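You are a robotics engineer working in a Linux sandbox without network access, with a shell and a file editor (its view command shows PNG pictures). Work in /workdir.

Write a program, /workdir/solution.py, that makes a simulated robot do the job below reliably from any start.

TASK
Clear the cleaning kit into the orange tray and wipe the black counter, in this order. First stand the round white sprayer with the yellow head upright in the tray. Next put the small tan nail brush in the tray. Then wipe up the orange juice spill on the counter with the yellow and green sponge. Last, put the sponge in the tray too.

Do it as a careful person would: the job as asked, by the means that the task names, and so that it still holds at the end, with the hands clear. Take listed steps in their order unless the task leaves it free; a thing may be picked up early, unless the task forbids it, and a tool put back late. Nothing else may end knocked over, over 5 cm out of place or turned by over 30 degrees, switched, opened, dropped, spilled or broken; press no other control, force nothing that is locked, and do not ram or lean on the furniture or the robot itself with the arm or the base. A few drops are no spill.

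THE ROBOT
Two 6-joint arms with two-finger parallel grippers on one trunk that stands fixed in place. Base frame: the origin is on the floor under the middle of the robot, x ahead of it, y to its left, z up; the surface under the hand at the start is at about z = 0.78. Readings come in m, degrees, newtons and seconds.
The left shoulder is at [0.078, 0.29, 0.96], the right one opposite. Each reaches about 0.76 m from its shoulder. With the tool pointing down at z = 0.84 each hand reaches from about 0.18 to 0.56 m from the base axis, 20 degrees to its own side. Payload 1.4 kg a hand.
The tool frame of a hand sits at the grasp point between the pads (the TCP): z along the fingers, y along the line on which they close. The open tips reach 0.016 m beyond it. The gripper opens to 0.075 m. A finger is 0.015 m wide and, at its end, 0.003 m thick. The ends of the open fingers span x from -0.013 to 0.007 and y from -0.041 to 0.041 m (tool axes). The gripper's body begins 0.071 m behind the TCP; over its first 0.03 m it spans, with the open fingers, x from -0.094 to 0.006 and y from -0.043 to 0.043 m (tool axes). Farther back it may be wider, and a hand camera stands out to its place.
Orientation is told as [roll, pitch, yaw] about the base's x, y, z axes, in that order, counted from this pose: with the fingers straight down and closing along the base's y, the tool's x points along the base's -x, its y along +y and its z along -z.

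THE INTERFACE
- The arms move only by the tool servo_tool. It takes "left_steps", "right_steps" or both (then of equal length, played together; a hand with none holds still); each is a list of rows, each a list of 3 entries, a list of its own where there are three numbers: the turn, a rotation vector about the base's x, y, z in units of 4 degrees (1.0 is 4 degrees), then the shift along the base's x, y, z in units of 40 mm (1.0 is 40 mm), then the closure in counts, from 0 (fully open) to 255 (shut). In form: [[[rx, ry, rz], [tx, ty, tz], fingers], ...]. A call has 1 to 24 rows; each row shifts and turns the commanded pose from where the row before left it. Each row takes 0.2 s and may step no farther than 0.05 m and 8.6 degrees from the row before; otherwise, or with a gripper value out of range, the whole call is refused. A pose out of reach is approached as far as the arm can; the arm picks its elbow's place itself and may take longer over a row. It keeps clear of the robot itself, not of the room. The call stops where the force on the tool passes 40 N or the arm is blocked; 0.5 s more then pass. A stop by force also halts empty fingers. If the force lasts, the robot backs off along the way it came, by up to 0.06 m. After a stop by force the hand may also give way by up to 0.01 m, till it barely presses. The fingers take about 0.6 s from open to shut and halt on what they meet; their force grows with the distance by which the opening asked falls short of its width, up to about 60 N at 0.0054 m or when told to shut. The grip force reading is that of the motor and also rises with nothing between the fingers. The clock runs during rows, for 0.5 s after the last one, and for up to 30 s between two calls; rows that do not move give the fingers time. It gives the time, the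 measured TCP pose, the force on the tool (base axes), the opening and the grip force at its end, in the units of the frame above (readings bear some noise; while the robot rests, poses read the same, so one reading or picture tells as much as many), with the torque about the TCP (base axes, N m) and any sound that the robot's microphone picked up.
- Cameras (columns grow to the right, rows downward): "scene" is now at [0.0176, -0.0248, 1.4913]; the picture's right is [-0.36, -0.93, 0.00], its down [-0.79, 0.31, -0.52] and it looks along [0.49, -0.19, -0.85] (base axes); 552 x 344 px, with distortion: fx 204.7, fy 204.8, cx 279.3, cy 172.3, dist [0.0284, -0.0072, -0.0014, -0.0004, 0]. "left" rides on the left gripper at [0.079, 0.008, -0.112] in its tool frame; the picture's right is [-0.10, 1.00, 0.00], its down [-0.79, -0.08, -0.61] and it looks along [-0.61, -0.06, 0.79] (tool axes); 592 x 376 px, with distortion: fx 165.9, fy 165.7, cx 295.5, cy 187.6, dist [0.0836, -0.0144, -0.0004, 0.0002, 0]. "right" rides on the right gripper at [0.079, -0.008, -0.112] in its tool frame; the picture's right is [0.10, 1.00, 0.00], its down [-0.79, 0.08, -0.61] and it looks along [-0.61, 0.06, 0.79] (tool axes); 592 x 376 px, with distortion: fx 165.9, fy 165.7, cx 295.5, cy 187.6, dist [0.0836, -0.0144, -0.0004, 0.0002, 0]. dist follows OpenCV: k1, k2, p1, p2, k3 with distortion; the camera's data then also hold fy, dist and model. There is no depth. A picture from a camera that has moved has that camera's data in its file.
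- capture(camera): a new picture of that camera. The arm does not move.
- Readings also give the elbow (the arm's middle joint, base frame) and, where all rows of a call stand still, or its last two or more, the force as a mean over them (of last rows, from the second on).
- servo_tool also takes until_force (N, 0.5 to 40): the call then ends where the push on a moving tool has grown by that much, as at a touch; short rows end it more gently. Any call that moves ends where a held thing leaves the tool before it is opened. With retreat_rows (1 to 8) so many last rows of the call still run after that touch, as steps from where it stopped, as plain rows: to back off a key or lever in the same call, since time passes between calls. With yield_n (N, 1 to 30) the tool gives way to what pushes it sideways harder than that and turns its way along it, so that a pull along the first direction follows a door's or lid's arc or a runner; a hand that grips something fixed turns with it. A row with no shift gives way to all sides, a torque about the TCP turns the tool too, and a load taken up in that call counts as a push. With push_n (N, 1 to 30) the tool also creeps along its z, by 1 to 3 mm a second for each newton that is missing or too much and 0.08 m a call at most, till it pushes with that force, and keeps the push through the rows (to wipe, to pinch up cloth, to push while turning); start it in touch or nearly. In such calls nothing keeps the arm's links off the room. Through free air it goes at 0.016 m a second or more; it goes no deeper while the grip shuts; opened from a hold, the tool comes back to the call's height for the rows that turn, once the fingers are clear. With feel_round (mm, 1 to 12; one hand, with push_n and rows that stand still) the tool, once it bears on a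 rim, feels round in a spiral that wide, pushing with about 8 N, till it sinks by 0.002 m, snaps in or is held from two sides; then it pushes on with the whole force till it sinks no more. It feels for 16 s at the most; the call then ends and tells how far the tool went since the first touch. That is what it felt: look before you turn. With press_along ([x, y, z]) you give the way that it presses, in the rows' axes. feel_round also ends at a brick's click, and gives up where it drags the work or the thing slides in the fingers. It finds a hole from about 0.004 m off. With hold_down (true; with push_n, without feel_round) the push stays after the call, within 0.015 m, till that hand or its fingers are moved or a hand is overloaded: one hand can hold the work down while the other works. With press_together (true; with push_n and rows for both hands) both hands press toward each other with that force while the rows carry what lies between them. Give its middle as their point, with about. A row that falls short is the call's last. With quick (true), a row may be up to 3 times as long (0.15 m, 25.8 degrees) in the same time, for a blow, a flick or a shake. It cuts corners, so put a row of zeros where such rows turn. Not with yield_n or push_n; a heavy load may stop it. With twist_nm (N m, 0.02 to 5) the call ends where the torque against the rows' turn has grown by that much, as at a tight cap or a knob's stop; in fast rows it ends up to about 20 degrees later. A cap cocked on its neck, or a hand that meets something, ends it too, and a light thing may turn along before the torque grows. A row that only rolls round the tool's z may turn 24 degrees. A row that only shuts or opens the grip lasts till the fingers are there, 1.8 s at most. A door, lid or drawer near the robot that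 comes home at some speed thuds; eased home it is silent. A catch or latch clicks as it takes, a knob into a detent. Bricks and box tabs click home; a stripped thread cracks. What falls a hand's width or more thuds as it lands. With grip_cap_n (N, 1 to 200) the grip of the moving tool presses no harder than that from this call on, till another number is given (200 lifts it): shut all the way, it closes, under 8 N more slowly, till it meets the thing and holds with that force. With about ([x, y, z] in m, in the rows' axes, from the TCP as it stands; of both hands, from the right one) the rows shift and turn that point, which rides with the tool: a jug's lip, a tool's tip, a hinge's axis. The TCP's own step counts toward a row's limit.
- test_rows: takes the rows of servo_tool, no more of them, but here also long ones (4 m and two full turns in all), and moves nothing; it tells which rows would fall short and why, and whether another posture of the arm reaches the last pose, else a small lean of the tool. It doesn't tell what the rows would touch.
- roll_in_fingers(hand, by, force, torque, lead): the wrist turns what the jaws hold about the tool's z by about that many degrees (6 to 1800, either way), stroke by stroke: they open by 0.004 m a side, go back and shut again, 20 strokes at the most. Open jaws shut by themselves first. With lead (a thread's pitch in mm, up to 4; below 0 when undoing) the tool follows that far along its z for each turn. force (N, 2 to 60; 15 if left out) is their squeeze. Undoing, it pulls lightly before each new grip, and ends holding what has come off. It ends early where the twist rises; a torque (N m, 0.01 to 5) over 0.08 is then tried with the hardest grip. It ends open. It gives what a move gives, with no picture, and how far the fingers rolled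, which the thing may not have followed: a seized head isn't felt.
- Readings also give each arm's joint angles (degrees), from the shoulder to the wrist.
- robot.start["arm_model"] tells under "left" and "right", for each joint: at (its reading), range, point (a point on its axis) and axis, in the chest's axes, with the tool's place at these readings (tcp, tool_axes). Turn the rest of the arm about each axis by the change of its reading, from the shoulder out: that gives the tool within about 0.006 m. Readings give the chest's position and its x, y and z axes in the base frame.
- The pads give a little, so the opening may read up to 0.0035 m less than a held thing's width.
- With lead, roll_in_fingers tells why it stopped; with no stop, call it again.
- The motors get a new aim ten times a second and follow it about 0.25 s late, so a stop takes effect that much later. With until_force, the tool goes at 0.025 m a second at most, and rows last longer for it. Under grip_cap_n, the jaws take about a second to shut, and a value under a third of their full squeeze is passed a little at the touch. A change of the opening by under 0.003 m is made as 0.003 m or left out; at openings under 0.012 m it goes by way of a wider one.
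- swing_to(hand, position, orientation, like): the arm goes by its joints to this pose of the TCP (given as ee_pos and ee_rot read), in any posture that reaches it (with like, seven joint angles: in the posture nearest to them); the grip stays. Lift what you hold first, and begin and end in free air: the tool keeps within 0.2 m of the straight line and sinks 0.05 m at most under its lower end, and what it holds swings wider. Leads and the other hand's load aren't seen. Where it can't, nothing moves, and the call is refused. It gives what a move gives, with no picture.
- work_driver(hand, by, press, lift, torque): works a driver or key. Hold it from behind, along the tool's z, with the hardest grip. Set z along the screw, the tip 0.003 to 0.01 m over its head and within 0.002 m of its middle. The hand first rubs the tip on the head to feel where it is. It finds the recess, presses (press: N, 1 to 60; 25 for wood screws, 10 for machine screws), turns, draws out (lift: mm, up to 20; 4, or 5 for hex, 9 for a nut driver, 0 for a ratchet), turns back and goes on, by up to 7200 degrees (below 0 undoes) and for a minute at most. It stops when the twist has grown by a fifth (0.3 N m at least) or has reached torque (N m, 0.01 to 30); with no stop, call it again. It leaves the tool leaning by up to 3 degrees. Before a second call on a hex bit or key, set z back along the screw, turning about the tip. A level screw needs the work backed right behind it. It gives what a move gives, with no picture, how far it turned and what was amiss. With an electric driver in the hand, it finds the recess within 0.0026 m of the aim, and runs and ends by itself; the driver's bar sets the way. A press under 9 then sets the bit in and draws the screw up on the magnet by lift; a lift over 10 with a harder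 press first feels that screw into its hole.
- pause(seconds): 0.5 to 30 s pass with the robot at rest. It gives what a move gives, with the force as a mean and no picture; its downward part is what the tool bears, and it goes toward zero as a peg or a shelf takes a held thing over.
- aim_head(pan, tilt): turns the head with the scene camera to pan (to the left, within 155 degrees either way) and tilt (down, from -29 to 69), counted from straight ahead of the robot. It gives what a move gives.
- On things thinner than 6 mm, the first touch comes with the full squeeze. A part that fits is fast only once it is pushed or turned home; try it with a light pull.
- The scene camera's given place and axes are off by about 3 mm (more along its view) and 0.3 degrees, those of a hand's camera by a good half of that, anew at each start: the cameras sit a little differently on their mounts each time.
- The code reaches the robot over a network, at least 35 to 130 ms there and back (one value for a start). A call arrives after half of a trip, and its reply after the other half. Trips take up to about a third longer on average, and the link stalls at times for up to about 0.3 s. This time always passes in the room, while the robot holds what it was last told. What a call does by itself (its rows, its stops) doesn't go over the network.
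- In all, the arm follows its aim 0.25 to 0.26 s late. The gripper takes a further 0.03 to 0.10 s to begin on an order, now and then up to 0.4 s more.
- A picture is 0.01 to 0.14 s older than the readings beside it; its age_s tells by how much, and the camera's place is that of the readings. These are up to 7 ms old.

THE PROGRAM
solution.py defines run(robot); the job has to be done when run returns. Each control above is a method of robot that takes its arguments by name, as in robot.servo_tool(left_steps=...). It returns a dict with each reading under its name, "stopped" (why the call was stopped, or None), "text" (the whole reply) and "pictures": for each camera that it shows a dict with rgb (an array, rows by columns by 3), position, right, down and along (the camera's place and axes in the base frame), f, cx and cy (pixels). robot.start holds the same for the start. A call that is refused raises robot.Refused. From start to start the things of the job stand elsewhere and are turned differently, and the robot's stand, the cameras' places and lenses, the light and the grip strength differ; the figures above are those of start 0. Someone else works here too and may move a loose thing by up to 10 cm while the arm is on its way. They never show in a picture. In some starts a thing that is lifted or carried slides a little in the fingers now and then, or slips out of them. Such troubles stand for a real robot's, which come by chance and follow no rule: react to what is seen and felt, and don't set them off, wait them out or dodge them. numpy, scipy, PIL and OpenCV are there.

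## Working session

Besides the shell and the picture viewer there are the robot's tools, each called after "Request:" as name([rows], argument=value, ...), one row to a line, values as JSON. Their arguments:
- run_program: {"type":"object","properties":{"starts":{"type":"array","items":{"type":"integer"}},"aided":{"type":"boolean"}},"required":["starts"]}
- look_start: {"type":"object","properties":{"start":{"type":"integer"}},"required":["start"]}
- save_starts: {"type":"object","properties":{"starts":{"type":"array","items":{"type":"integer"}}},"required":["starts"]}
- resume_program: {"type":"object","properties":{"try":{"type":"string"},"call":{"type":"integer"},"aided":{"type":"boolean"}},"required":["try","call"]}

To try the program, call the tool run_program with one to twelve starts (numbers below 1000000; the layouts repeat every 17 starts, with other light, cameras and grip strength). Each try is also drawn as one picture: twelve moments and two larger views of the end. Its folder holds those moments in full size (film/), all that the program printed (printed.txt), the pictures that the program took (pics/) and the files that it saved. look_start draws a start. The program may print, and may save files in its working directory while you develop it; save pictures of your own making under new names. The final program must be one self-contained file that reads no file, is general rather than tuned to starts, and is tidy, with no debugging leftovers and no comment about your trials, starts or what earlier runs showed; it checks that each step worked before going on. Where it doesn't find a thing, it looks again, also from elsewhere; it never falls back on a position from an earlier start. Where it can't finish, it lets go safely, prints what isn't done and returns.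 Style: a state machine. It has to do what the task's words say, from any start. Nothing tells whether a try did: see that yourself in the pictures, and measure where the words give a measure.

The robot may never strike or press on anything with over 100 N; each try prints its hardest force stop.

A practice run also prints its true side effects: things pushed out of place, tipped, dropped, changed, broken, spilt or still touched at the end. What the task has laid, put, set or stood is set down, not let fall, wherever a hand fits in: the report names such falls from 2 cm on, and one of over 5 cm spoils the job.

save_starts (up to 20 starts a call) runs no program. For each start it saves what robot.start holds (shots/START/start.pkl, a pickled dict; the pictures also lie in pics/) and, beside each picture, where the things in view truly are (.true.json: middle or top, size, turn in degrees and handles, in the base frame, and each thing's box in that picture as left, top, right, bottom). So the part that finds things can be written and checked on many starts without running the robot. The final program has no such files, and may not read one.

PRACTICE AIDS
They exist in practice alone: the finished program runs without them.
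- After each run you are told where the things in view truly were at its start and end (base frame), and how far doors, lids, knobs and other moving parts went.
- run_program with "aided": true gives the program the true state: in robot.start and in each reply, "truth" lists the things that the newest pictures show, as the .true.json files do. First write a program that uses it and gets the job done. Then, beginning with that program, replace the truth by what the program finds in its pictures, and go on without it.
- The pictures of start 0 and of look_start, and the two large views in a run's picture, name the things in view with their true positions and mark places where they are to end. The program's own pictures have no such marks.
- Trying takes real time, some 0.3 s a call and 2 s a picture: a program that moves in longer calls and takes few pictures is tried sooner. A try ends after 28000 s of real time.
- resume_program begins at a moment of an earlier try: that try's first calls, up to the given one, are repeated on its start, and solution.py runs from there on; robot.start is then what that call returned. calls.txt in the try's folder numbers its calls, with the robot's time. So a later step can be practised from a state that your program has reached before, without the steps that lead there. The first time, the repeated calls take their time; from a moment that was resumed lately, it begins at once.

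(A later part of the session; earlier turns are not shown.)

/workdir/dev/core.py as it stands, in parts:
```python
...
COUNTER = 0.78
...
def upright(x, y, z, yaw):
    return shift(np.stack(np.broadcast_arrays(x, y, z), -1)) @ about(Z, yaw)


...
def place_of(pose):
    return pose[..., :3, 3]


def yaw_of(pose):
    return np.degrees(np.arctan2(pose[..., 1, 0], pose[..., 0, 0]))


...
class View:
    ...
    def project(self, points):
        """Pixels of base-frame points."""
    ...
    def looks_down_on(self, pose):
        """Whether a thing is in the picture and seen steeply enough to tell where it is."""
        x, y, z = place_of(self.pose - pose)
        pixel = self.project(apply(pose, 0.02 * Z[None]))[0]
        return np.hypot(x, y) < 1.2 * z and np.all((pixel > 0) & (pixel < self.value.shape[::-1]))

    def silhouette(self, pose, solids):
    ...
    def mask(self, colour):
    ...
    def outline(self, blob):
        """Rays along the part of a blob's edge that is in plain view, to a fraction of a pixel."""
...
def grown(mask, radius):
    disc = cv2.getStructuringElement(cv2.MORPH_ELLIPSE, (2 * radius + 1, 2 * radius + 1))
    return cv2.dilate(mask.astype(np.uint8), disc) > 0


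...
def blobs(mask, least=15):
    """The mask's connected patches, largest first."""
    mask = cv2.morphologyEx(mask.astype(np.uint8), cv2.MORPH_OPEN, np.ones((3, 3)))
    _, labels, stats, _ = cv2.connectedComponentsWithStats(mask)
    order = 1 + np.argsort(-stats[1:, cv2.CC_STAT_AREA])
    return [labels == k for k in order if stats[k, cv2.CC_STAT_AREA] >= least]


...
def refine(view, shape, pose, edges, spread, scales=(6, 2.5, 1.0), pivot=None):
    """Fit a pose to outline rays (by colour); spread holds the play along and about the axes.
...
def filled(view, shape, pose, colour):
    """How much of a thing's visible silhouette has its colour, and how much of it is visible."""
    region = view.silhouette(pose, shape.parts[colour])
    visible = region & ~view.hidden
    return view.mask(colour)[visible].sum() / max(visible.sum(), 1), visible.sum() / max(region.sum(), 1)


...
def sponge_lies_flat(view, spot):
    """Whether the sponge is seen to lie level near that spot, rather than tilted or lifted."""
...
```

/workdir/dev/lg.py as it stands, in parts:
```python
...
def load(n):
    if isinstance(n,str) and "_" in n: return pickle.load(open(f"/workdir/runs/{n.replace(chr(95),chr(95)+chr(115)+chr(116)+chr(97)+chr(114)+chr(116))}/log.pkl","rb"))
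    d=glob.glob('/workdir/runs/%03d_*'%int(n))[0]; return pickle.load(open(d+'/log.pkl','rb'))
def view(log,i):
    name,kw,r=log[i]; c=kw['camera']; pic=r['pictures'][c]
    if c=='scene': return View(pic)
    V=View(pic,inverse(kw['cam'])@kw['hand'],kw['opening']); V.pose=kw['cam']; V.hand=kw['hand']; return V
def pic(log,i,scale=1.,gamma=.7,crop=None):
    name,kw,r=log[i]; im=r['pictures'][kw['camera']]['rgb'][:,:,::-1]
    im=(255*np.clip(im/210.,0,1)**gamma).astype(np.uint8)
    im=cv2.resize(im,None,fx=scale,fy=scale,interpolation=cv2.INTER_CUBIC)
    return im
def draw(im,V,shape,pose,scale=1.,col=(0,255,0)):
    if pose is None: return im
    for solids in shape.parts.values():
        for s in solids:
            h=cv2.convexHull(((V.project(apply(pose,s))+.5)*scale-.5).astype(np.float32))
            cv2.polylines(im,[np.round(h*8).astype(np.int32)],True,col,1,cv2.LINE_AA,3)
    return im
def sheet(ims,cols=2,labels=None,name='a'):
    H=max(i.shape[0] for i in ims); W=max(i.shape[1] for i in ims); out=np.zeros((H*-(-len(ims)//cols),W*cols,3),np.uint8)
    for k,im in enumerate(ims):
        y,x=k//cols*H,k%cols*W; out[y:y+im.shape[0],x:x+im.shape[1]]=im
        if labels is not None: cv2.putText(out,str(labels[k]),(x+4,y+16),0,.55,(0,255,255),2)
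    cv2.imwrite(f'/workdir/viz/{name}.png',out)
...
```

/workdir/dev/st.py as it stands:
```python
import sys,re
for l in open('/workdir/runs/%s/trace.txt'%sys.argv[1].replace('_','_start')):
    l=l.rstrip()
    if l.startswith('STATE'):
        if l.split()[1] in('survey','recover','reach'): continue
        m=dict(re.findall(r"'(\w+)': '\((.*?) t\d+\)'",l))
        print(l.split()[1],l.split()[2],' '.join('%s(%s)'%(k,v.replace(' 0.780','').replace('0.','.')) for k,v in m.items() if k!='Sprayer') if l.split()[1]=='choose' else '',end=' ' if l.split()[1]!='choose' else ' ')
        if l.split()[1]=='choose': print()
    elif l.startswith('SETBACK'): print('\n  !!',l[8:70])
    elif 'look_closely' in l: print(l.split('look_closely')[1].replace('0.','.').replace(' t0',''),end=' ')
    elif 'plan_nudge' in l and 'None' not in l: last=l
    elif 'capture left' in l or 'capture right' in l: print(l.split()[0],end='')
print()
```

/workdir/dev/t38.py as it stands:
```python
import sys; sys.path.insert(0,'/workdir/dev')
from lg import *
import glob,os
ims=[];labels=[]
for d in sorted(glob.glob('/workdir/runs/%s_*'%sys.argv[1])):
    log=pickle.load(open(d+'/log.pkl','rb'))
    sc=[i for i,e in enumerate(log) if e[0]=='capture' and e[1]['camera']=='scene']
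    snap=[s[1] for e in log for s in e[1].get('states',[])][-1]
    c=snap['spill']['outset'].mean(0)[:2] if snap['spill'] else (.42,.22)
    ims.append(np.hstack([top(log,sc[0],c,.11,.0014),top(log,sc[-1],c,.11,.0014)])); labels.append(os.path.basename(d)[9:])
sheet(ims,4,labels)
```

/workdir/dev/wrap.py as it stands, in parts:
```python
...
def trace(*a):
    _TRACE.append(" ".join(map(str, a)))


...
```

Request:
run_program(starts=[136000,136001,136002,136003,136004,136005,136006,136007,136008,136009,136010,136011])

```text
start 136000: the program ran to its end; ended at 203 s after 147 calls; force stops 0; side effects: none; picture: runs/049_start136000/film.png
truly, at the start (base frame, m): water sprayer middle [0.46, -0.27, 0.851], turned -90.0 degrees; tray top [0.443, -0.057, 0.784], turned 4.0 degrees; nail brush middle [0.44, 0.14, 0.797], turned -15.0 degrees; sponge middle [0.664, 0.201, 0.796]; yellow spray head middle [0.46, -0.254, 0.88], turned -90.0 degrees; red trigger middle [0.46, -0.231, 0.924], turned to -0.0 degrees (shut 0.0, open 20.0); orange tray middle [0.443, -0.057, 0.809], turned 4.0 degrees
truly, at the end (base frame, m): water sprayer middle [0.507, -0.089, 0.855], turned -161.0 degrees; tray top [0.443, -0.057, 0.784], turned 4.0 degrees; nail brush middle [0.441, -0.013, 0.801], turned 4.0 degrees; sponge middle [0.402, -0.094, 0.8]
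truly, parts that move: red trigger turns from 0 (shut) to 20 (open) degrees: -0 at the start, -0 to -0 on the way, -0 at the end; bathroom cleaner trigger turns from 0 (shut) to 20 (open) degrees: -0 at the start, -0 to -0 on the way, -0 at the end; top counter drawer slides from 0 (shut) to 420 (open) mm: 0 at the start, 0 to 0 on the way, 0 at the end; left cupboard door turns from 0 (shut) to 100 (open) degrees: 0 at the start, 0 to 0 on the way, 0 at the end; middle counter drawer slides from 0 (shut) to 420 (open) mm: 0 at the start, 0 to 0 on the way, 0 at the end
Done: the counter is wiped and the kit is in the tray.

start 136001: the program ran to its end; ended at 179 s after 124 calls; force stops 0; side effects: none; picture: runs/049_start136001/film.png
truly, at the start (base frame, m): water sprayer middle [0.46, -0.22, 0.851], turned -90.0 degrees; tray top [0.439, 0.004, 0.784], turned 80.0 degrees; nail brush middle [0.355, 0.317, 0.797], turned 108.0 degrees; sponge middle [0.619, 0.256, 0.796]; yellow spray head middle [0.46, -0.204, 0.88], turned -90.0 degrees; red trigger middle [0.46, -0.181, 0.924], turned to -0.0 degrees (shut 0.0, open 20.0); orange tray middle [0.439, 0.004, 0.809], turned 80.0 degrees
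truly, at the end (base frame, m): water sprayer middle [0.463, -0.068, 0.855], turned -144.0 degrees; tray top [0.439, 0.004, 0.784], turned 80.0 degrees; nail brush middle [0.489, 0.043, 0.801], turned 96.0 degrees; sponge middle [0.414, 0.027, 0.8]
truly, parts that move: red trigger turns from 0 (shut) to 20 (open) degrees: -0 at the start, -0 to -0 on the way, -0 at the end; top counter drawer slides from 0 (shut) to 420 (open) mm: 0 at the start, 0 to 0 on the way, 0 at the end; middle counter drawer slides from 0 (shut) to 420 (open) mm: 0 at the start, 0 to 0 on the way, 0 at the end; bathroom cleaner trigger turns from 0 (shut) to 20 (open) degrees: -0 at the start, -0 to -0 on the way, -0 at the end; left cupboard door turns from 0 (shut) to 100 (open) degrees: 0 at the start, 0 to 0 on the way, 0 at the end
Done: the counter is wiped and the kit is in the tray.

start 136002: the program ran to its end; ended at 197 s after 131 calls; force stops 0; side effects: none; picture: runs/049_start136002/film.png
truly, at the start (base frame, m): water sprayer middle [0.46, -0.27, 0.851], turned -90.0 degrees; tray top [0.47, -0.03, 0.784], turned -90.0 degrees; nail brush middle [0.385, 0.258, 0.797], turned 99.0 degrees; sponge middle [0.623, 0.195, 0.796]; yellow spray head middle [0.46, -0.254, 0.88], turned -90.0 degrees; red trigger middle [0.46, -0.231, 0.924], turned to -0.0 degrees (shut 0.0, open 20.0); orange tray middle [0.47, -0.03, 0.809], turned -90.0 degrees
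truly, at the end (base frame, m): water sprayer middle [0.502, -0.096, 0.855], turned -148.0 degrees; tray top [0.47, -0.03, 0.784], turned -90.0 degrees; nail brush middle [0.42, -0.021, 0.801], turned 90.0 degrees; sponge middle [0.498, 0.011, 0.8]
truly, parts that move: red trigger turns from 0 (shut) to 20 (open) degrees: -0 at the start, -0 to -0 on the way, -0 at the end; bathroom cleaner trigger turns from 0 (shut) to 20 (open) degrees: -0 at the start, -0 to -0 on the way, -0 at the end; top counter drawer slides from 0 (shut) to 420 (open) mm: 0 at the start, 0 to 0 on the way, 0 at the end; middle counter drawer slides from 0 (shut) to 420 (open) mm: 0 at the start, 0 to 0 on the way, 0 at the end; left cupboard door turns from 0 (shut) to 100 (open) degrees: 0 at the start, 0 to 0 on the way, 0 at the end
Done: the counter is wiped and the kit is in the tray.

start 136003: the program ran to its end; ended at 189 s after 126 calls; force stops 0; side effects: none; picture: runs/049_start136003/film.png
truly, at the start (base frame, m): water sprayer middle [0.36, -0.22, 0.851], turned -90.0 degrees; tray top [0.33, 0.014, 0.784], turned 90.0 degrees; nail brush middle [0.297, 0.327, 0.797], turned -120.0 degrees; sponge middle [0.564, 0.228, 0.796]; yellow spray head middle [0.36, -0.204, 0.88], turned -90.0 degrees; red trigger middle [0.36, -0.181, 0.924], turned to -0.0 degrees (shut 0.0, open 20.0); orange tray middle [0.33, 0.014, 0.809], turned 90.0 degrees; empty soap carton middle [0.556, 0.434, 0.797], turned -104.0 degrees; top counter drawer middle [0.454, 0.415, 0.63], slid to 0.0 (shut 0.0, open 0.42); laundry capsule middle [0.541, 0.583, 0.794], turned 4.0 degrees; bathroom cleaner trigger middle [0.743, 0.254, 1.005], turned to -0.0 degrees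 (shut 0.0, open 20.0); red-striped cloth middle [0.615, 0.065, 0.781], its own corners [[0.504, 0.154, 0.782], [0.515, -0.039, 0.782], [0.725, -0.02, 0.781], [0.712, 0.17, 0.782]], 97% lying open; checked cloth middle [0.578, -0.134, 0.792], its own corners [[0.625, -0.073, 0.781], [0.501, -0.045, 0.781], [0.506, -0.231, 0.781], [0.618, -0.193, 0.781]], 52% lying open; laundry capsule middle [0.539, 0.626, 0.794], turned -2.0 degrees; capsule box middle [0.57, 0.605, 0.8], turned -90.0 degrees; laundry capsule middle [0.601, 0.584, 0.794], turned -4.0 degrees
truly, at the end (base frame, m): water sprayer middle [0.363, -0.052, 0.855], turned -148.0 degrees; tray top [0.33, 0.014, 0.784], turned 90.0 degrees; nail brush middle [0.379, 0.063, 0.801], turned 91.0 degrees; sponge middle [0.309, 0.054, 0.8]; empty soap carton middle [0.556, 0.434, 0.797], turned -104.0 degrees; laundry capsule middle [0.541, 0.583, 0.794], turned 4.0 degrees; laundry capsule middle [0.539, 0.626, 0.794], turned -2.0 degrees; capsule box middle [0.57, 0.605, 0.8], turned -90.0 degrees; laundry capsule middle [0.601, 0.584, 0.794], turned -4.0 degrees; yellow spray head middle [0.377, -0.043, 0.884], turned -148.0 degrees
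truly, parts that move: red trigger turns from 0 (shut) to 20 (open) degrees: -0 at the start, -0 to -0 on the way, -0 at the end; top counter drawer slides from 0 (shut) to 420 (open) mm: 0 at the start, 0 to 0 on the way, 0 at the end; bathroom cleaner trigger turns from 0 (shut) to 20 (open) degrees: -0 at the start, -0 to -0 on the way, -0 at the end; middle counter drawer slides from 0 (shut) to 420 (open) mm: 0 at the start, 0 to 0 on the way, 0 at the end; left cupboard door turns from 0 (shut) to 100 (open) degrees: 0 at the start, 0 to 0 on the way, 0 at the end
Done: the counter is wiped and the kit is in the tray.

start 136004: the program ran to its end; ended at 206 s after 149 calls; force stops 0; side effects: none; picture: runs/049_start136004/film.png
truly, at the start (base frame, m): water sprayer middle [0.46, -0.22, 0.851], turned -90.0 degrees; tray top [0.449, 0.029, 0.784], turned 89.0 degrees; nail brush middle [0.366, 0.311, 0.797], turned 7.0 degrees; sponge middle [0.678, 0.272, 0.796]; yellow spray head middle [0.46, -0.204, 0.88], turned -90.0 degrees; red trigger middle [0.46, -0.181, 0.924], turned to -0.0 degrees (shut 0.0, open 20.0); orange tray middle [0.449, 0.029, 0.809], turned 89.0 degrees
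truly, at the end (base frame, m): water sprayer middle [0.482, -0.037, 0.855], turned -150.0 degrees; tray top [0.449, 0.029, 0.784], turned 89.0 degrees; nail brush middle [0.406, 0.036, 0.801], turned -91.0 degrees; sponge middle [0.479, 0.067, 0.8]
truly, parts that move: red trigger turns from 0 (shut) to 20 (open) degrees: -0 at the start, -0 to -0 on the way, -0 at the end; bathroom cleaner trigger turns from 0 (shut) to 20 (open) degrees: -0 at the start, -0 to -0 on the way, -0 at the end; top counter drawer slides from 0 (shut) to 420 (open) mm: 0 at the start, 0 to 0 on the way, 0 at the end; middle counter drawer slides from 0 (shut) to 420 (open) mm: 0 at the start, 0 to 0 on the way, 0 at the end; left cupboard door turns from 0 (shut) to 100 (open) degrees: 0 at the start, 0 to 0 on the way, 0 at the end
Done: the counter is wiped and the kit is in the tray.

start 136005: the program ran to its end; ended at 164 s after 117 calls; force stops 0; side effects: none; picture: runs/049_start136005/film.png
truly, at the start (base frame, m): water sprayer middle [0.41, -0.32, 0.851], turned -90.0 degrees; tray top [0.414, -0.068, 0.784], turned -98.0 degrees; nail brush middle [0.328, 0.16, 0.797], turned -142.0 degrees; sponge middle [0.618, 0.197, 0.796]; yellow spray head middle [0.41, -0.304, 0.88], turned -90.0 degrees; red trigger middle [0.41, -0.281, 0.924], turned to -0.0 degrees (shut 0.0, open 20.0); orange tray middle [0.414, -0.068, 0.809], turned -98.0 degrees; empty soap carton middle [0.606, 0.334, 0.797], turned -104.0 degrees
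truly, at the end (base frame, m): water sprayer middle [0.438, -0.141, 0.855], turned -153.0 degrees; tray top [0.414, -0.068, 0.784], turned -98.0 degrees; nail brush middle [0.462, -0.028, 0.801], turned 83.0 degrees; sponge middle [0.38, -0.043, 0.8]; yellow spray head middle [0.452, -0.133, 0.884], turned -153.0 degrees; laundry capsule middle [0.591, 0.483, 0.794], turned 4.0 degrees; laundry capsule middle [0.589, 0.526, 0.794], turned -2.0 degrees; red trigger middle [0.473, -0.123, 0.928], turned to -0.0 degrees (shut 0.0, open 20.0)
truly, parts that move: red trigger turns from 0 (shut) to 20 (open) degrees: -0 at the start, -0 to -0 on the way, -0 at the end; bathroom cleaner trigger turns from 0 (shut) to 20 (open) degrees: -0 at the start, -0 to -0 on the way, -0 at the end; top counter drawer slides from 0 (shut) to 420 (open) mm: 0 at the start, 0 to 0 on the way, 0 at the end; left cupboard door turns from 0 (shut) to 100 (open) degrees: 0 at the start, 0 to 0 on the way, 0 at the end
Done: the counter is wiped and the kit is in the tray.

start 136006: the program ran to its end; ended at 220 s after 155 calls; force stops 0; side effects: none; picture: runs/049_start136006/film.png
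truly, at the start (base frame, m): water sprayer middle [0.41, -0.22, 0.851], turned -90.0 degrees; tray top [0.384, 0.058, 0.784], turned -83.0 degrees; nail brush middle [0.321, 0.291, 0.797], turned 177.0 degrees; sponge middle [0.574, 0.251, 0.796]; yellow spray head middle [0.41, -0.204, 0.88], turned -90.0 degrees; red trigger middle [0.41, -0.181, 0.924], turned to -0.0 degrees (shut 0.0, open 20.0); orange tray middle [0.384, 0.058, 0.809], turned -83.0 degrees; empty soap carton middle [0.606, 0.434, 0.797], turned -104.0 degrees; top counter drawer middle [0.504, 0.415, 0.63], slid to 0.0 (shut 0.0, open 0.42)
truly, at the end (base frame, m): water sprayer middle [0.424, -0.003, 0.855], turned -142.0 degrees; tray top [0.384, 0.058, 0.784], turned -83.0 degrees; nail brush middle [0.426, 0.11, 0.801], turned 97.0 degrees; sponge middle [0.36, 0.089, 0.8]; empty soap carton middle [0.606, 0.434, 0.797], turned -104.0 degrees; laundry capsule middle [0.591, 0.583, 0.794], turned 4.0 degrees
truly, parts that move: red trigger turns from 0 (shut) to 20 (open) degrees: -0 at the start, -0 to -0 on the way, -0 at the end; top counter drawer slides from 0 (shut) to 420 (open) mm: 0 at the start, 0 to 0 on the way, 0 at the end; bathroom cleaner trigger turns from 0 (shut) to 20 (open) degrees: -0 at the start, -0 to -0 on the way, -0 at the end; middle counter drawer slides from 0 (shut) to 420 (open) mm: 0 at the start, 0 to 0 on the way, 0 at the end; left cupboard door turns from 0 (shut) to 100 (open) degrees: 0 at the start, 0 to 0 on the way, 0 at the end
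Done: the counter is wiped and the kit is in the tray.

start 136007: the program ran to its end; ended at 170 s after 118 calls; force stops 0; side effects: none; picture: runs/049_start136007/film.png
truly, at the start (base frame, m): water sprayer middle [0.36, -0.27, 0.851], turned -90.0 degrees; tray top [0.37, -0.03, 0.784], turned -90.0 degrees; nail brush middle [0.277, 0.25, 0.797], turned 168.0 degrees; sponge middle [0.548, 0.256, 0.796]; red trigger middle [0.36, -0.231, 0.924], turned to -0.0 degrees (shut 0.0, open 20.0); yellow spray head middle [0.36, -0.254, 0.88], turned -90.0 degrees; orange tray middle [0.37, -0.03, 0.809], turned -90.0 degrees; empty soap carton middle [0.556, 0.384, 0.797], turned -104.0 degrees; checked cloth middle [0.578, -0.184, 0.792], its own corners [[0.625, -0.123, 0.781], [0.501, -0.095, 0.781], [0.506, -0.281, 0.781], [0.618, -0.243, 0.781]], 52% lying open; bathroom cleaner trigger middle [0.743, 0.204, 1.005], turned to -0.0 degrees (shut 0.0, open 20.0); top counter drawer middle [0.454, 0.365, 0.63], slid to 0.0 (shut 0.0, open 0.42); red-striped cloth middle [0.615, 0.015, 0.781], its own corners [[0.504, 0.104, 0.782], [0.515, -0.089, 0.782], [0.725, -0.07, 0.781], [0.712, 0.12, 0.782]], 97% lying open; laundry capsule middle [0.541, 0.533, 0.794], turned 4.0 degrees; bathroom cleaner middle [0.755, 0.17, 0.915], turned -70.0 degrees; capsule box middle [0.57, 0.555, 0.8], turned -90.0 degrees; laundry capsule middle [0.539, 0.576, 0.794], turned -2.0 degrees
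truly, at the end (base frame, m): water sprayer middle [0.405, -0.096, 0.855], turned -148.0 degrees; tray top [0.37, -0.03, 0.784], turned -90.0 degrees; nail brush middle [0.412, 0.018, 0.801], turned 90.0 degrees; sponge middle [0.342, 0.007, 0.8]; laundry capsule middle [0.541, 0.533, 0.794], turned 4.0 degrees; empty soap carton middle [0.556, 0.384, 0.797], turned -104.0 degrees; laundry capsule middle [0.539, 0.576, 0.794], turned -2.0 degrees; yellow spray head middle [0.419, -0.087, 0.884], turned -148.0 degrees; capsule box middle [0.57, 0.555, 0.8], turned -90.0 degrees; red trigger middle [0.438, -0.075, 0.928], turned to -0.0 degrees (shut 0.0, open 20.0); laundry capsule middle [0.601, 0.534, 0.794], turned -4.0 degrees; laundry capsule middle [0.6, 0.577, 0.794], turned 3.0 degrees
truly, parts that move: red trigger turns from 0 (shut) to 20 (open) degrees: -0 at the start, -0 to -0 on the way, -0 at the end; bathroom cleaner trigger turns from 0 (shut) to 20 (open) degrees: -0 at the start, -0 to -0 on the way, -0 at the end; top counter drawer slides from 0 (shut) to 420 (open) mm: 0 at the start, 0 to 0 on the way, 0 at the end; middle counter drawer slides from 0 (shut) to 420 (open) mm: 0 at the start, 0 to 0 on the way, 0 at the end; left cupboard door turns from 0 (shut) to 100 (open) degrees: 0 at the start, 0 to 0 on the way, 0 at the end
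Done: the counter is wiped and the kit is in the tray.

start 136008: the program ran to its end; ended at 190 s after 128 calls; force stops 0; side effects: none; picture: runs/049_start136008/film.png
truly, at the start (base frame, m): water sprayer middle [0.36, -0.27, 0.851], turned -90.0 degrees; tray top [0.359, 0.0, 0.784], turned -84.0 degrees; nail brush middle [0.296, 0.286, 0.797], turned -122.0 degrees; sponge middle [0.595, 0.177, 0.796]; red trigger middle [0.36, -0.231, 0.924], turned to -0.0 degrees (shut 0.0, open 20.0); orange tray middle [0.359, 0.0, 0.809], turned -84.0 degrees; yellow spray head middle [0.36, -0.254, 0.88], turned -90.0 degrees; empty soap carton middle [0.556, 0.384, 0.797], turned -104.0 degrees; checked cloth middle [0.578, -0.184, 0.792], its own corners [[0.625, -0.123, 0.781], [0.501, -0.095, 0.781], [0.506, -0.281, 0.781], [0.618, -0.243, 0.781]], 52% lying open; top counter drawer middle [0.454, 0.365, 0.63], slid to 0.0 (shut 0.0, open 0.42); laundry capsule middle [0.541, 0.533, 0.794], turned 4.0 degrees; red-striped cloth middle [0.615, 0.015, 0.781], its own corners [[0.504, 0.104, 0.782], [0.516, -0.089, 0.782], [0.725, -0.07, 0.781], [0.712, 0.12, 0.782]], 97% lying open; bathroom cleaner trigger middle [0.742, 0.204, 1.005], turned to -0.0 degrees (shut 0.0, open 20.0); laundry capsule middle [0.539, 0.576, 0.794], turned -2.0 degrees
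truly, at the end (base frame, m): water sprayer middle [0.4, -0.064, 0.855], turned -142.0 degrees; tray top [0.359, 0.0, 0.784], turned -84.0 degrees; nail brush middle [0.308, 0.005, 0.801], turned 96.0 degrees; sponge middle [0.382, 0.042, 0.8]; laundry capsule middle [0.541, 0.533, 0.794], turned 4.0 degrees; laundry capsule middle [0.539, 0.576, 0.794], turned -2.0 degrees; empty soap carton middle [0.556, 0.384, 0.797], turned -104.0 degrees; capsule box middle [0.57, 0.555, 0.8], turned -90.0 degrees; laundry capsule middle [0.601, 0.534, 0.794], turned -4.0 degrees; laundry capsule middle [0.6, 0.577, 0.794], turned 3.0 degrees; yellow spray head middle [0.413, -0.054, 0.884], turned -142.0 degrees
truly, parts that move: red trigger turns from 0 (shut) to 20 (open) degrees: -0 at the start, -0 to -0 on the way, -0 at the end; top counter drawer slides from 0 (shut) to 420 (open) mm: 0 at the start, 0 to 0 on the way, 0 at the end; bathroom cleaner trigger turns from 0 (shut) to 20 (open) degrees: -0 at the start, -0 to -0 on the way, -0 at the end; middle counter drawer slides from 0 (shut) to 420 (open) mm: 0 at the start, 0 to 0 on the way, 0 at the end; left cupboard door turns from 0 (shut) to 100 (open) degrees: 0 at the start, 0 to 0 on the way, 0 at the end
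Done: the counter is wiped and the kit is in the tray.

start 136009: the program ran to its end; ended at 188 s after 124 calls; force stops 0; side effects: none; picture: runs/049_start136009/film.png
truly, at the start (base frame, m): water sprayer middle [0.36, -0.22, 0.851], turned -90.0 degrees; tray top [0.367, 0.055, 0.784], turned -89.0 degrees; nail brush middle [0.291, 0.315, 0.797], turned 119.0 degrees; sponge middle [0.566, 0.27, 0.796]; red trigger middle [0.36, -0.181, 0.924], turned to -0.0 degrees (shut 0.0, open 20.0); yellow spray head middle [0.36, -0.204, 0.88], turned -90.0 degrees; orange tray middle [0.367, 0.055, 0.809], turned -89.0 degrees; empty soap carton middle [0.556, 0.434, 0.797], turned -104.0 degrees; checked cloth middle [0.578, -0.134, 0.792], its own corners [[0.625, -0.073, 0.781], [0.501, -0.045, 0.781], [0.506, -0.231, 0.781], [0.618, -0.193, 0.781]], 52% lying open; red-striped cloth middle [0.615, 0.065, 0.781], its own corners [[0.504, 0.154, 0.782], [0.515, -0.039, 0.782], [0.725, -0.02, 0.781], [0.712, 0.17, 0.782]], 97% lying open; top counter drawer middle [0.454, 0.415, 0.63], slid to 0.0 (shut 0.0, open 0.42); bathroom cleaner trigger middle [0.743, 0.254, 1.005], turned to -0.0 degrees (shut 0.0, open 20.0)
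truly, at the end (base frame, m): water sprayer middle [0.404, -0.01, 0.855], turned -132.0 degrees; tray top [0.367, 0.055, 0.784], turned -89.0 degrees; nail brush middle [0.414, 0.1, 0.801], turned 106.0 degrees; sponge middle [0.343, 0.083, 0.8]; empty soap carton middle [0.556, 0.434, 0.797], turned -104.0 degrees; laundry capsule middle [0.541, 0.583, 0.794], turned 4.0 degrees; laundry capsule middle [0.539, 0.626, 0.794], turned -2.0 degrees; capsule box middle [0.57, 0.605, 0.8], turned -90.0 degrees; laundry capsule middle [0.601, 0.584, 0.794], turned -4.0 degrees; top counter drawer middle [0.454, 0.415, 0.63], slid to 0.0 (shut 0.0, open 0.42); laundry capsule middle [0.6, 0.627, 0.794], turned 3.0 degrees
truly, parts that move: red trigger turns from 0 (shut) to 20 (open) degrees: -0 at the start, -0 to -0 on the way, -0 at the end; top counter drawer slides from 0 (shut) to 420 (open) mm: 0 at the start, 0 to 0 on the way, 0 at the end; bathroom cleaner trigger turns from 0 (shut) to 20 (open) degrees: -0 at the start, -0 to -0 on the way, -0 at the end; middle counter drawer slides from 0 (shut) to 420 (open) mm: 0 at the start, 0 to 0 on the way, 0 at the end; left cupboard door turns from 0 (shut) to 100 (open) degrees: 0 at the start, 0 to 0 on the way, 0 at the end
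Done: the counter is wiped and the kit is in the tray.

start 136010: the program ran to its end; ended at 244 s after 175 calls; force stops 0; side effects: none; picture: runs/049_start136010/film.png
truly, at the start (base frame, m): water sprayer middle [0.46, -0.27, 0.851], turned -90.0 degrees; tray top [0.47, -0.03, 0.784], turned -90.0 degrees; nail brush middle [0.365, 0.174, 0.797], turned 106.0 degrees; sponge middle [0.707, 0.194, 0.796]; yellow spray head middle [0.46, -0.254, 0.88], turned -90.0 degrees; red trigger middle [0.46, -0.231, 0.924], turned to -0.0 degrees (shut 0.0, open 20.0); orange tray middle [0.47, -0.03, 0.809], turned -90.0 degrees
truly, at the end (base frame, m): water sprayer middle [0.501, -0.093, 0.855], turned -146.0 degrees; tray top [0.467, -0.03, 0.784], turned -89.0 degrees; nail brush middle [0.503, 0.019, 0.801], turned 91.0 degrees; sponge middle [0.427, -0.02, 0.8]; yellow spray head middle [0.515, -0.084, 0.884], turned -146.0 degrees
truly, parts that move: red trigger turns from 0 (shut) to 20 (open) degrees: -0 at the start, -0 to -0 on the way, -0 at the end; bathroom cleaner trigger turns from 0 (shut) to 20 (open) degrees: -0 at the start, -0 to -0 on the way, -0 at the end; top counter drawer slides from 0 (shut) to 420 (open) mm: 0 at the start, 0 to 0 on the way, 0 at the end; left cupboard door turns from 0 (shut) to 100 (open) degrees: 0 at the start, 0 to 0 on the way, 0 at the end
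Setback in set_aside: the sponge clings to the fingers
Done: the counter is wiped and the kit is in the tray.

start 136011: the program ran to its end; ended at 232 s after 167 calls; force stops 0; side effects: none; picture: runs/049_start136011/film.png
truly, at the start (base frame, m): water sprayer middle [0.41, -0.27, 0.851], turned -90.0 degrees; tray top [0.42, -0.03, 0.784], turned -90.0 degrees; nail brush middle [0.329, 0.246, 0.797], turned -170.0 degrees; sponge middle [0.564, 0.175, 0.796]; yellow spray head middle [0.41, -0.254, 0.88], turned -90.0 degrees; red trigger middle [0.41, -0.231, 0.924], turned to -0.0 degrees (shut 0.0, open 20.0); orange tray middle [0.42, -0.03, 0.809], turned -90.0 degrees; empty soap carton middle [0.606, 0.384, 0.797], turned -104.0 degrees; top counter drawer middle [0.504, 0.365, 0.63], slid to 0.0 (shut 0.0, open 0.42); red-striped cloth middle [0.665, 0.015, 0.781], its own corners [[0.554, 0.104, 0.782], [0.565, -0.089, 0.782], [0.775, -0.07, 0.781], [0.762, 0.12, 0.782]], 97% lying open
truly, at the end (base frame, m): water sprayer middle [0.454, -0.09, 0.855], turned -150.0 degrees; tray top [0.42, -0.03, 0.784], turned -90.0 degrees; nail brush middle [0.465, 0.023, 0.801], turned 90.0 degrees; sponge middle [0.391, 0.005, 0.8]; laundry capsule middle [0.591, 0.533, 0.794], turned 4.0 degrees; laundry capsule middle [0.589, 0.576, 0.794], turned -2.0 degrees; yellow spray head middle [0.468, -0.082, 0.884], turned -150.0 degrees; empty soap carton middle [0.606, 0.384, 0.797], turned -104.0 degrees
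truly, parts that move: red trigger turns from 0 (shut) to 20 (open) degrees: -0 at the start, -0 to -0 on the way, -0 at the end; top counter drawer slides from 0 (shut) to 420 (open) mm: 0 at the start, 0 to 0 on the way, 0 at the end; bathroom cleaner trigger turns from 0 (shut) to 20 (open) degrees: -0 at the start, -0 to -0 on the way, -0 at the end; middle counter drawer slides from 0 (shut) to 420 (open) mm: 0 at the start, 0 to 0 on the way, 0 at the end; left cupboard door turns from 0 (shut) to 100 (open) degrees: 0 at the start, 0 to 0 on the way, 0 at the end
The sprayer has slid in the fingers and is put back.
The sprayer has slid in the fingers and is put back.
Done: the counter is wiped and the kit is in the tray.
```

```bash
cd /workdir/dev && python3 t40.py 049; python3 t38.py 049; python3 st.py 049_136010; grep -n "set_aside" -A32 ../runs/049_start136010/trace.txt | cut -c1-220 | head -70
```

```text
049_start136000 Spr   3  -1 y -3 | Bru  10  -6 y -1 | Spo   8  -5 y  0 1/2 1/0 1/2 0/1 wipes 1 aside 1 nudge 0 cling 0 left 2
049_start136001 Spr   6  -3 y  3 | Bru   4  -3 y  0 | Spo   1  -6 y -1 2/4 0/1 0/1 0/0 wipes 1 aside 0 nudge 0 cling 0 left 4
049_start136002 Spr   4  -2 y -1 | Bru   3   4 y  0 | Spo   3  -2 y -2 1/2 1/2 1/2 0/0 wipes 1 aside 0 nudge 1 cling 0 left 0
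049_start136003 Spr   2  -2 y  0 | Bru   8   0 y  2 | Spo   4  -4 y -1 1/1 1/2 0/1 0/1 wipes 1 aside 0 nudge 0 cling 0 left 2
049_start136004 Spr   6   0 y -4 | Bru   5  -3 y -1 | Spo   1  -5 y  0 1/2 1/1 0/0 0/0 wipes 1 aside 1 nudge 0 cling 0 left 0
049_start136005 Spr   2  -6 y  2 | Bru  -2  -3 y  1 | Spo  -8  -3 y  1 1/1 1/1 0/1 0/0 wipes 1 aside 0 nudge 0 cling 0 left 2
049_start136006 Spr   5   0 y -4 | Bru   5  -3 y  1 | Spo   5  -4 y -1 0/1 0/2 0/1 0/0 wipes 1 aside 1 nudge 0 cling 0 left 0
049_start136007 Spr   5  -1 y -1 | Bru   4  -7 y  0 | Spo   2 -12 y -1 1/2 0/1 0/1 0/0 wipes 1 aside 0 nudge 0 cling 0 left 0
049_start136008 Spr   6  -5 y  1 | Bru  -1  -1 y  0 | Spo   0 -10 y  2 1/1 0/1 0/1 0/0 wipes 1 aside 0 nudge 0 cling 0 left 0
049_start136009 Spr   8  -2 y  1 | Bru  10  -4 y -1 | Spo   7  -5 y -1 1/4 1/1 5/20 5/20 wipes 1 aside 0 nudge 0 cling 0 left 0
049_start136010 Spr   5   1 y -1 | Bru  -1  -2 y -1 | Spo  -9  -8 y  1 1/2 2/8 1/4 1/3 1/3 wipes 1 aside 1 nudge 1 cling 3 left 6
049_start136011 Spr   5   4 y -5 | Bru   2   4 y -2 | Spo   3  -3 y -2 1/16 1/17 1/2 0/1 1/2 0/0 wipes 1 aside 0 nudge 0 cling 0 left 2
choose None Tray(.470 -.033 y90) Brush(.363 .171 y107) Sponge(.703 .192 y13) 
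calibrate Sprayer  #5#7#9#14 Sprayer(.458 -.275 .767 y88) grasp Sprayer  #16 Sprayer(.458 -.280 .776 y91) #18 Sprayer(.457 -.278 .776 y91) #24#27stow Sprayer  #29#32#35#37choose Sprayer Tray(.470 -.033 y90) Brush(.363 .172 y107) Sponge(.703 .192 y14) 
calibrate Brush  #45#47#49#53 Brush(.364 .173 .777 y107) grasp Brush  #55 Brush(.364 .172 .777 y106) #61#64stow Brush  #67#70#72choose Brush Tray(.470 -.033 y90) Brush(.508 .015 .784 y89) Sponge(.703 .192 y14) 
nudge Sponge  #80 Sponge(.698 .192 .781 y14) choose Sponge Tray(.470 -.033 y90) Brush(.508 .015 .784 y89) Sponge(.701 .161 y8) 
#92 Sponge(.700 .158 .775 y10) grasp Sponge  #94 Sponge(.703 .155 .774 y6) #100#103set_aside Sponge  #106#108#113#119#125
  !! the sponge clings to the fingers
choose Sponge Tray(.470 -.033 y90) Brush(.508 .015 .784 y89) Sponge(.614 .255 y4) 
#134 Sponge(.610 .253 .782 y6) grasp Sponge  #136 Sponge(.611 .251 .781 y6) #143#146wipe Sponge  #150#154#157inspect Sponge  stow Sponge  #162#165#167#172choose Sponge Tray(.467 -.032 y91) Brush(.506 .016 .784 y91) Sponge(.426 -.021 .784 y91) 
finish Sponge  
165:STATE set_aside Sponge {'Tray': '(0.470 -0.033 0.780 y90 t0)', 'Sprayer': '(0.510 -0.097 0.784 y29 t0)', 'Brush': '(0.508 0.015 0.784 y89 t0)', 'Sponge': '(0.703 0.155 0.780 y6 t0)'} juice 350 cpu 11.3
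166-    plan_counter_spot (0.603 0.255 0.780 y6 t0)
167-  #104 t145.1 servo l x13  [0.6008, 0.26, 0.8461] [-6.9, -50.5, 13.7] [0.8, -1.9, 1.7] 0.0407 6.4  
168-  #105 t146.1 servo l x2  [0.5975, 0.2569, 0.8352] [-7.3, -49.7, 13.7] [-0.1, 1.6, 1.6] 0.0407 6.0   err 1.4 -1.6 -1.1
169-  #106 capture left
170-  #107 t147.2 servo l x2  [0.599, 0.2598, 0.8213] [-6.9, -49.9, 13.8] [-2.0, -0.1, 2.4] 0.0407 6.5   err 0.9 1.1 0.9
171-  #108 capture left
172-  #109 t148.7 servo l x4  [0.6001, 0.2571, 0.8059] [-7.3, -50.3, 13.6] [0.8, -0.2, 2.2] 0.0407 6.7   err -0.9 -1.7 0.6
173-  #110 t150.3 servo l x4  [0.5997, 0.257, 0.8051] [-7.4, -50.2, 13.5] [-0.4, -0.3, 1.3] 0.0646 0.2  
174-  #111 t151.5 servo l x2  [0.5997, 0.2563, 0.8049] [-7.6, -50.6, 13.6] [0.1, 0.5, 1.7] 0.0745 0.1  
175-  #112 t153.1 servo l x5  [0.5604, 0.2549, 0.8415] [-7.7, -50.7, 14.0] [4.9, -0.3, -2.7] 0.0745 0.1   err -2.7 1.5 2.7
176-  #113 capture left
177-    sponge_lies_flat False
178-  #114 t154.8 servo l x5  [0.5952, 0.2581, 0.8052] [-6.8, -49.8, 13.5] [-6.8, -0.1, 1.7] 0.0745 0.0   err 3.5 1.5 -3.3
179-  #115 t156.6 servo l x4  [0.5974, 0.2581, 0.8073] [-6.9, -50.1, 13.7] [-4.0, 0.0, 0.9] 0.0502 3.5  
180-  #116 t158.2 servo l x4  [0.5975, 0.2581, 0.8073] [-6.9, -50.1, 13.7] [-3.3, -0.3, 1.9] 0.0642 0.2  
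181-  #117 t159.4 servo l x2  [0.5976, 0.2582, 0.8073] [-6.9, -50.1, 13.7] [-3.3, -0.1, 1.0] 0.0749 0.1  
182-  #118 t161.0 servo l x5  [0.5569, 0.2518, 0.8389] [-7.0, -50.4, 13.3] [4.5, 0.2, -2.5] 0.0749 0.1   err 1.7 -1.3 1.4
183-  #119 capture left
184-    sponge_lies_flat False
185-  #120 t162.9 servo l x5  [0.5966, 0.2582, 0.8049] [-7.3, -49.8, 13.7] [-7.8, -0.5, 1.1] 0.0749 0.0   err 2.9 1.4 -2.0
186-  #121 t164.5 servo l x4  [0.5992, 0.258, 0.8069] [-7.5, -50.4, 13.8] [-3.2, -0.1, 0.7] 0.0517 3.7  
187-  #122 t166.6 servo l x4  [0.5992, 0.2581, 0.8069] [-7.5, -50.4, 13.8] [-3.6, -0.6, 1.0] 0.0638 0.6  
188-  #123 t167.8 servo l x2  [0.5993, 0.2581, 0.8069] [-7.6, -50.4, 13.8] [-3.6, 0.1, 0.9] 0.0749 0.1  
189-  #124 t169.4 servo l x5  [0.5597, 0.2512, 0.8405] [-7.6, -50.4, 14.1] [4.6, -0.1, -2.1] 0.0749 0.0   err -1.2 -2.2 2.5
190-  #125 capture left
191-    sponge_lies_flat False
192-  #126 t171.2 servo l x5  [0.5959, 0.2581, 0.8054] [-7.2, -49.8, 13.7] [-4.4, 0.2, 1.6] 0.0749 0.1   err 3.0 1.4 -2.9
193-  #127 t173.0 servo l x4  [0.5987, 0.2577, 0.8081] [-7.4, -50.2, 13.6] [0.1, -0.5, 0.3] 0.0513 3.1 stopped in row 4 (left hand): the held thing left the tool; the commanded pose is now the measured one ['stopped in r
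194-SETBACK the sponge clings to the fingers
195-STATE recover Sponge {'Tray': '(0.470 -0.033 0.780 y90 t0)', 'Sprayer': '(0.510 -0.097 0.784 y29 t0)', 'Brush': '(0.508 0.015 0.784 y89 t0)', 'Sponge': '(0.603 0.255 0.780 y6 t0)'} juice 350 cpu 12.2
196-  #128 t174.6 servo l x4  [0.5987, 0.2575, 0.8081] [-7.4, -50.2, 13.6] [1.0, -0.3, -0.5] 0.0749 0.0  
197-  #129 t176.4 servo l x6  [0.5454, 0.2525, 0.852] [-7.5, -50.2, 13.4] [5.7, 0.8, -3.1] 0.0749 0.0   err -0.3 -0.2 0.8
```

View /workdir/viz/a.png

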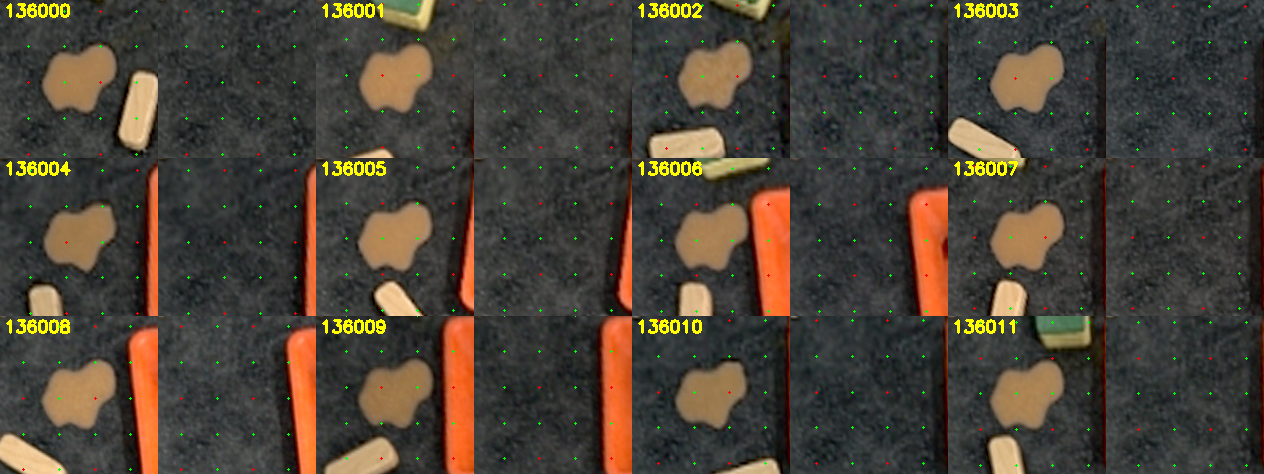

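```bash
cd /workdir/dev && cat > t103.py <<'EOF'
from lg import *
log=load('049_136010')
spot=upright(.603,.255,COUNTER,6)
ims=[]
for i in (108,113,119,125):
    V=view(log,i); im=pic(log,i)
    for shape in (SpongeTop, Sponge):
        (colour, solids), = shape.parts.items()
        for blob in blobs(V.mask(colour) & grown(V.silhouette(spot, solids), 30), 500)[:1]:
            rays = V.outline(blob)
            pose, share = refine(V, shape, spot, {colour: rays}, (0.02, 0.02, 0.008, 0, 0, 20), (20, 6, 1.0))
            print(i,shape.__name__,len(rays),round(share,2),place_of(pose).round(3),round(yaw_of(pose)))
            draw(im,V,shape,pose,col=(0,0,255) if shape is Sponge else (255,255,0))
            for p in V.project(place_of(V.pose)+rays@V.pose[:3,:3].T): cv2.circle(im,tuple(np.round(p).astype(int).tolist()),1,(255,0,255),-1)
    ims.append(im)
sheet(ims,2,(108,113,119,125),name='b')
EOF
python3 t103.py
```

```text
108 SpongeTop 74 0.68 [0.642 0.263 0.777] 64
108 Sponge 192 0.42 [0.616 0.253 0.784] 3
113 SpongeTop 156 0.29 [0.628 0.259 0.763] 17
113 Sponge 215 0.46 [0.623 0.255 0.763] 20
119 SpongeTop 151 0.45 [0.628 0.259 0.764] 22
119 Sponge 248 0.53 [0.62  0.257 0.766] 19
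125 SpongeTop 159 0.35 [0.628 0.261 0.763] 29
125 Sponge 215 0.56 [0.616 0.252 0.772] 6
```

View /workdir/viz/b.png

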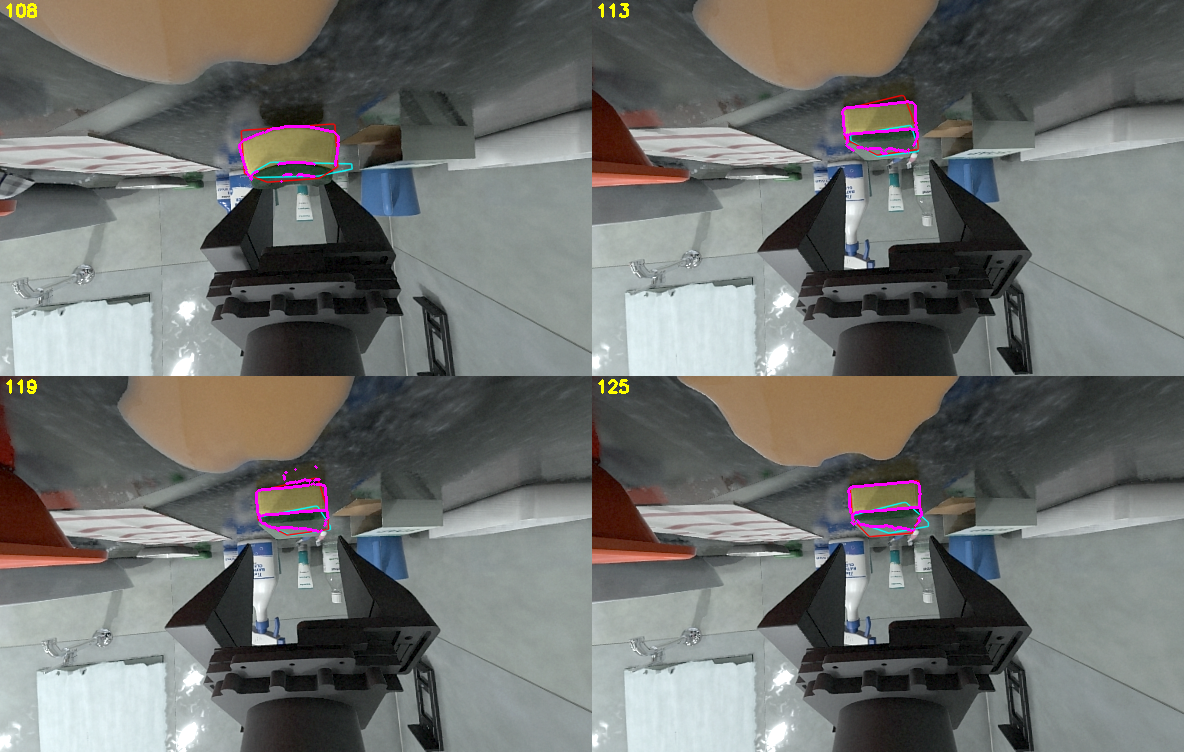

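```bash
cd /workdir/dev && cat > t104.py <<'EOF'
from t93 import *
import glob,re
for d in sorted(glob.glob('/workdir/runs/0[2-4]*_start*')):
    t=d+'/trace.txt'
    if not os.path.exists(t): continue
    lines=open(t).read().split('\n')
    if not any('sponge_lies_flat False' in l for l in lines): continue
    log=pickle.load(open(d+'/log.pkl','rb'))
    spot=None
    for k,l in enumerate(lines):
        m=re.match(r'\s+plan_(counter_)?spot \((\S+) (\S+) (\S+) y(\S+) ',l)
        if m: spot=upright(*map(float,m.groups()[1:]))
        if 'sponge_lies_flat False' in l:
            i=int(re.match(r'\s+#(\d+)',lines[k-1])[1]); V=view(log,i)
            print(d[-20:],i,'steep',V.looks_down_on(spot),'fill %.2f'%filled(V,Sponge,spot,'sponge')[0],'now',sponge_lies_flat(V,spot))
EOF
python3 t104.py
```

```text
/runs/028_start12012 101 steep False fill 0.83 now True
/runs/028_start12012 107 steep False fill 0.80 now True
/runs/028_start12012 113 steep False fill 0.80 now True
/runs/033_start64009 97 steep False fill 0.80 now True
/runs/033_start64009 103 steep False fill 0.79 now True
/runs/033_start64009 109 steep False fill 0.83 now True
runs/049_start136010 113 steep False fill 0.73 now False
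runs/049_start136010 119 steep False fill 0.71 now False
runs/049_start136010 125 steep False fill 0.73 now False
```

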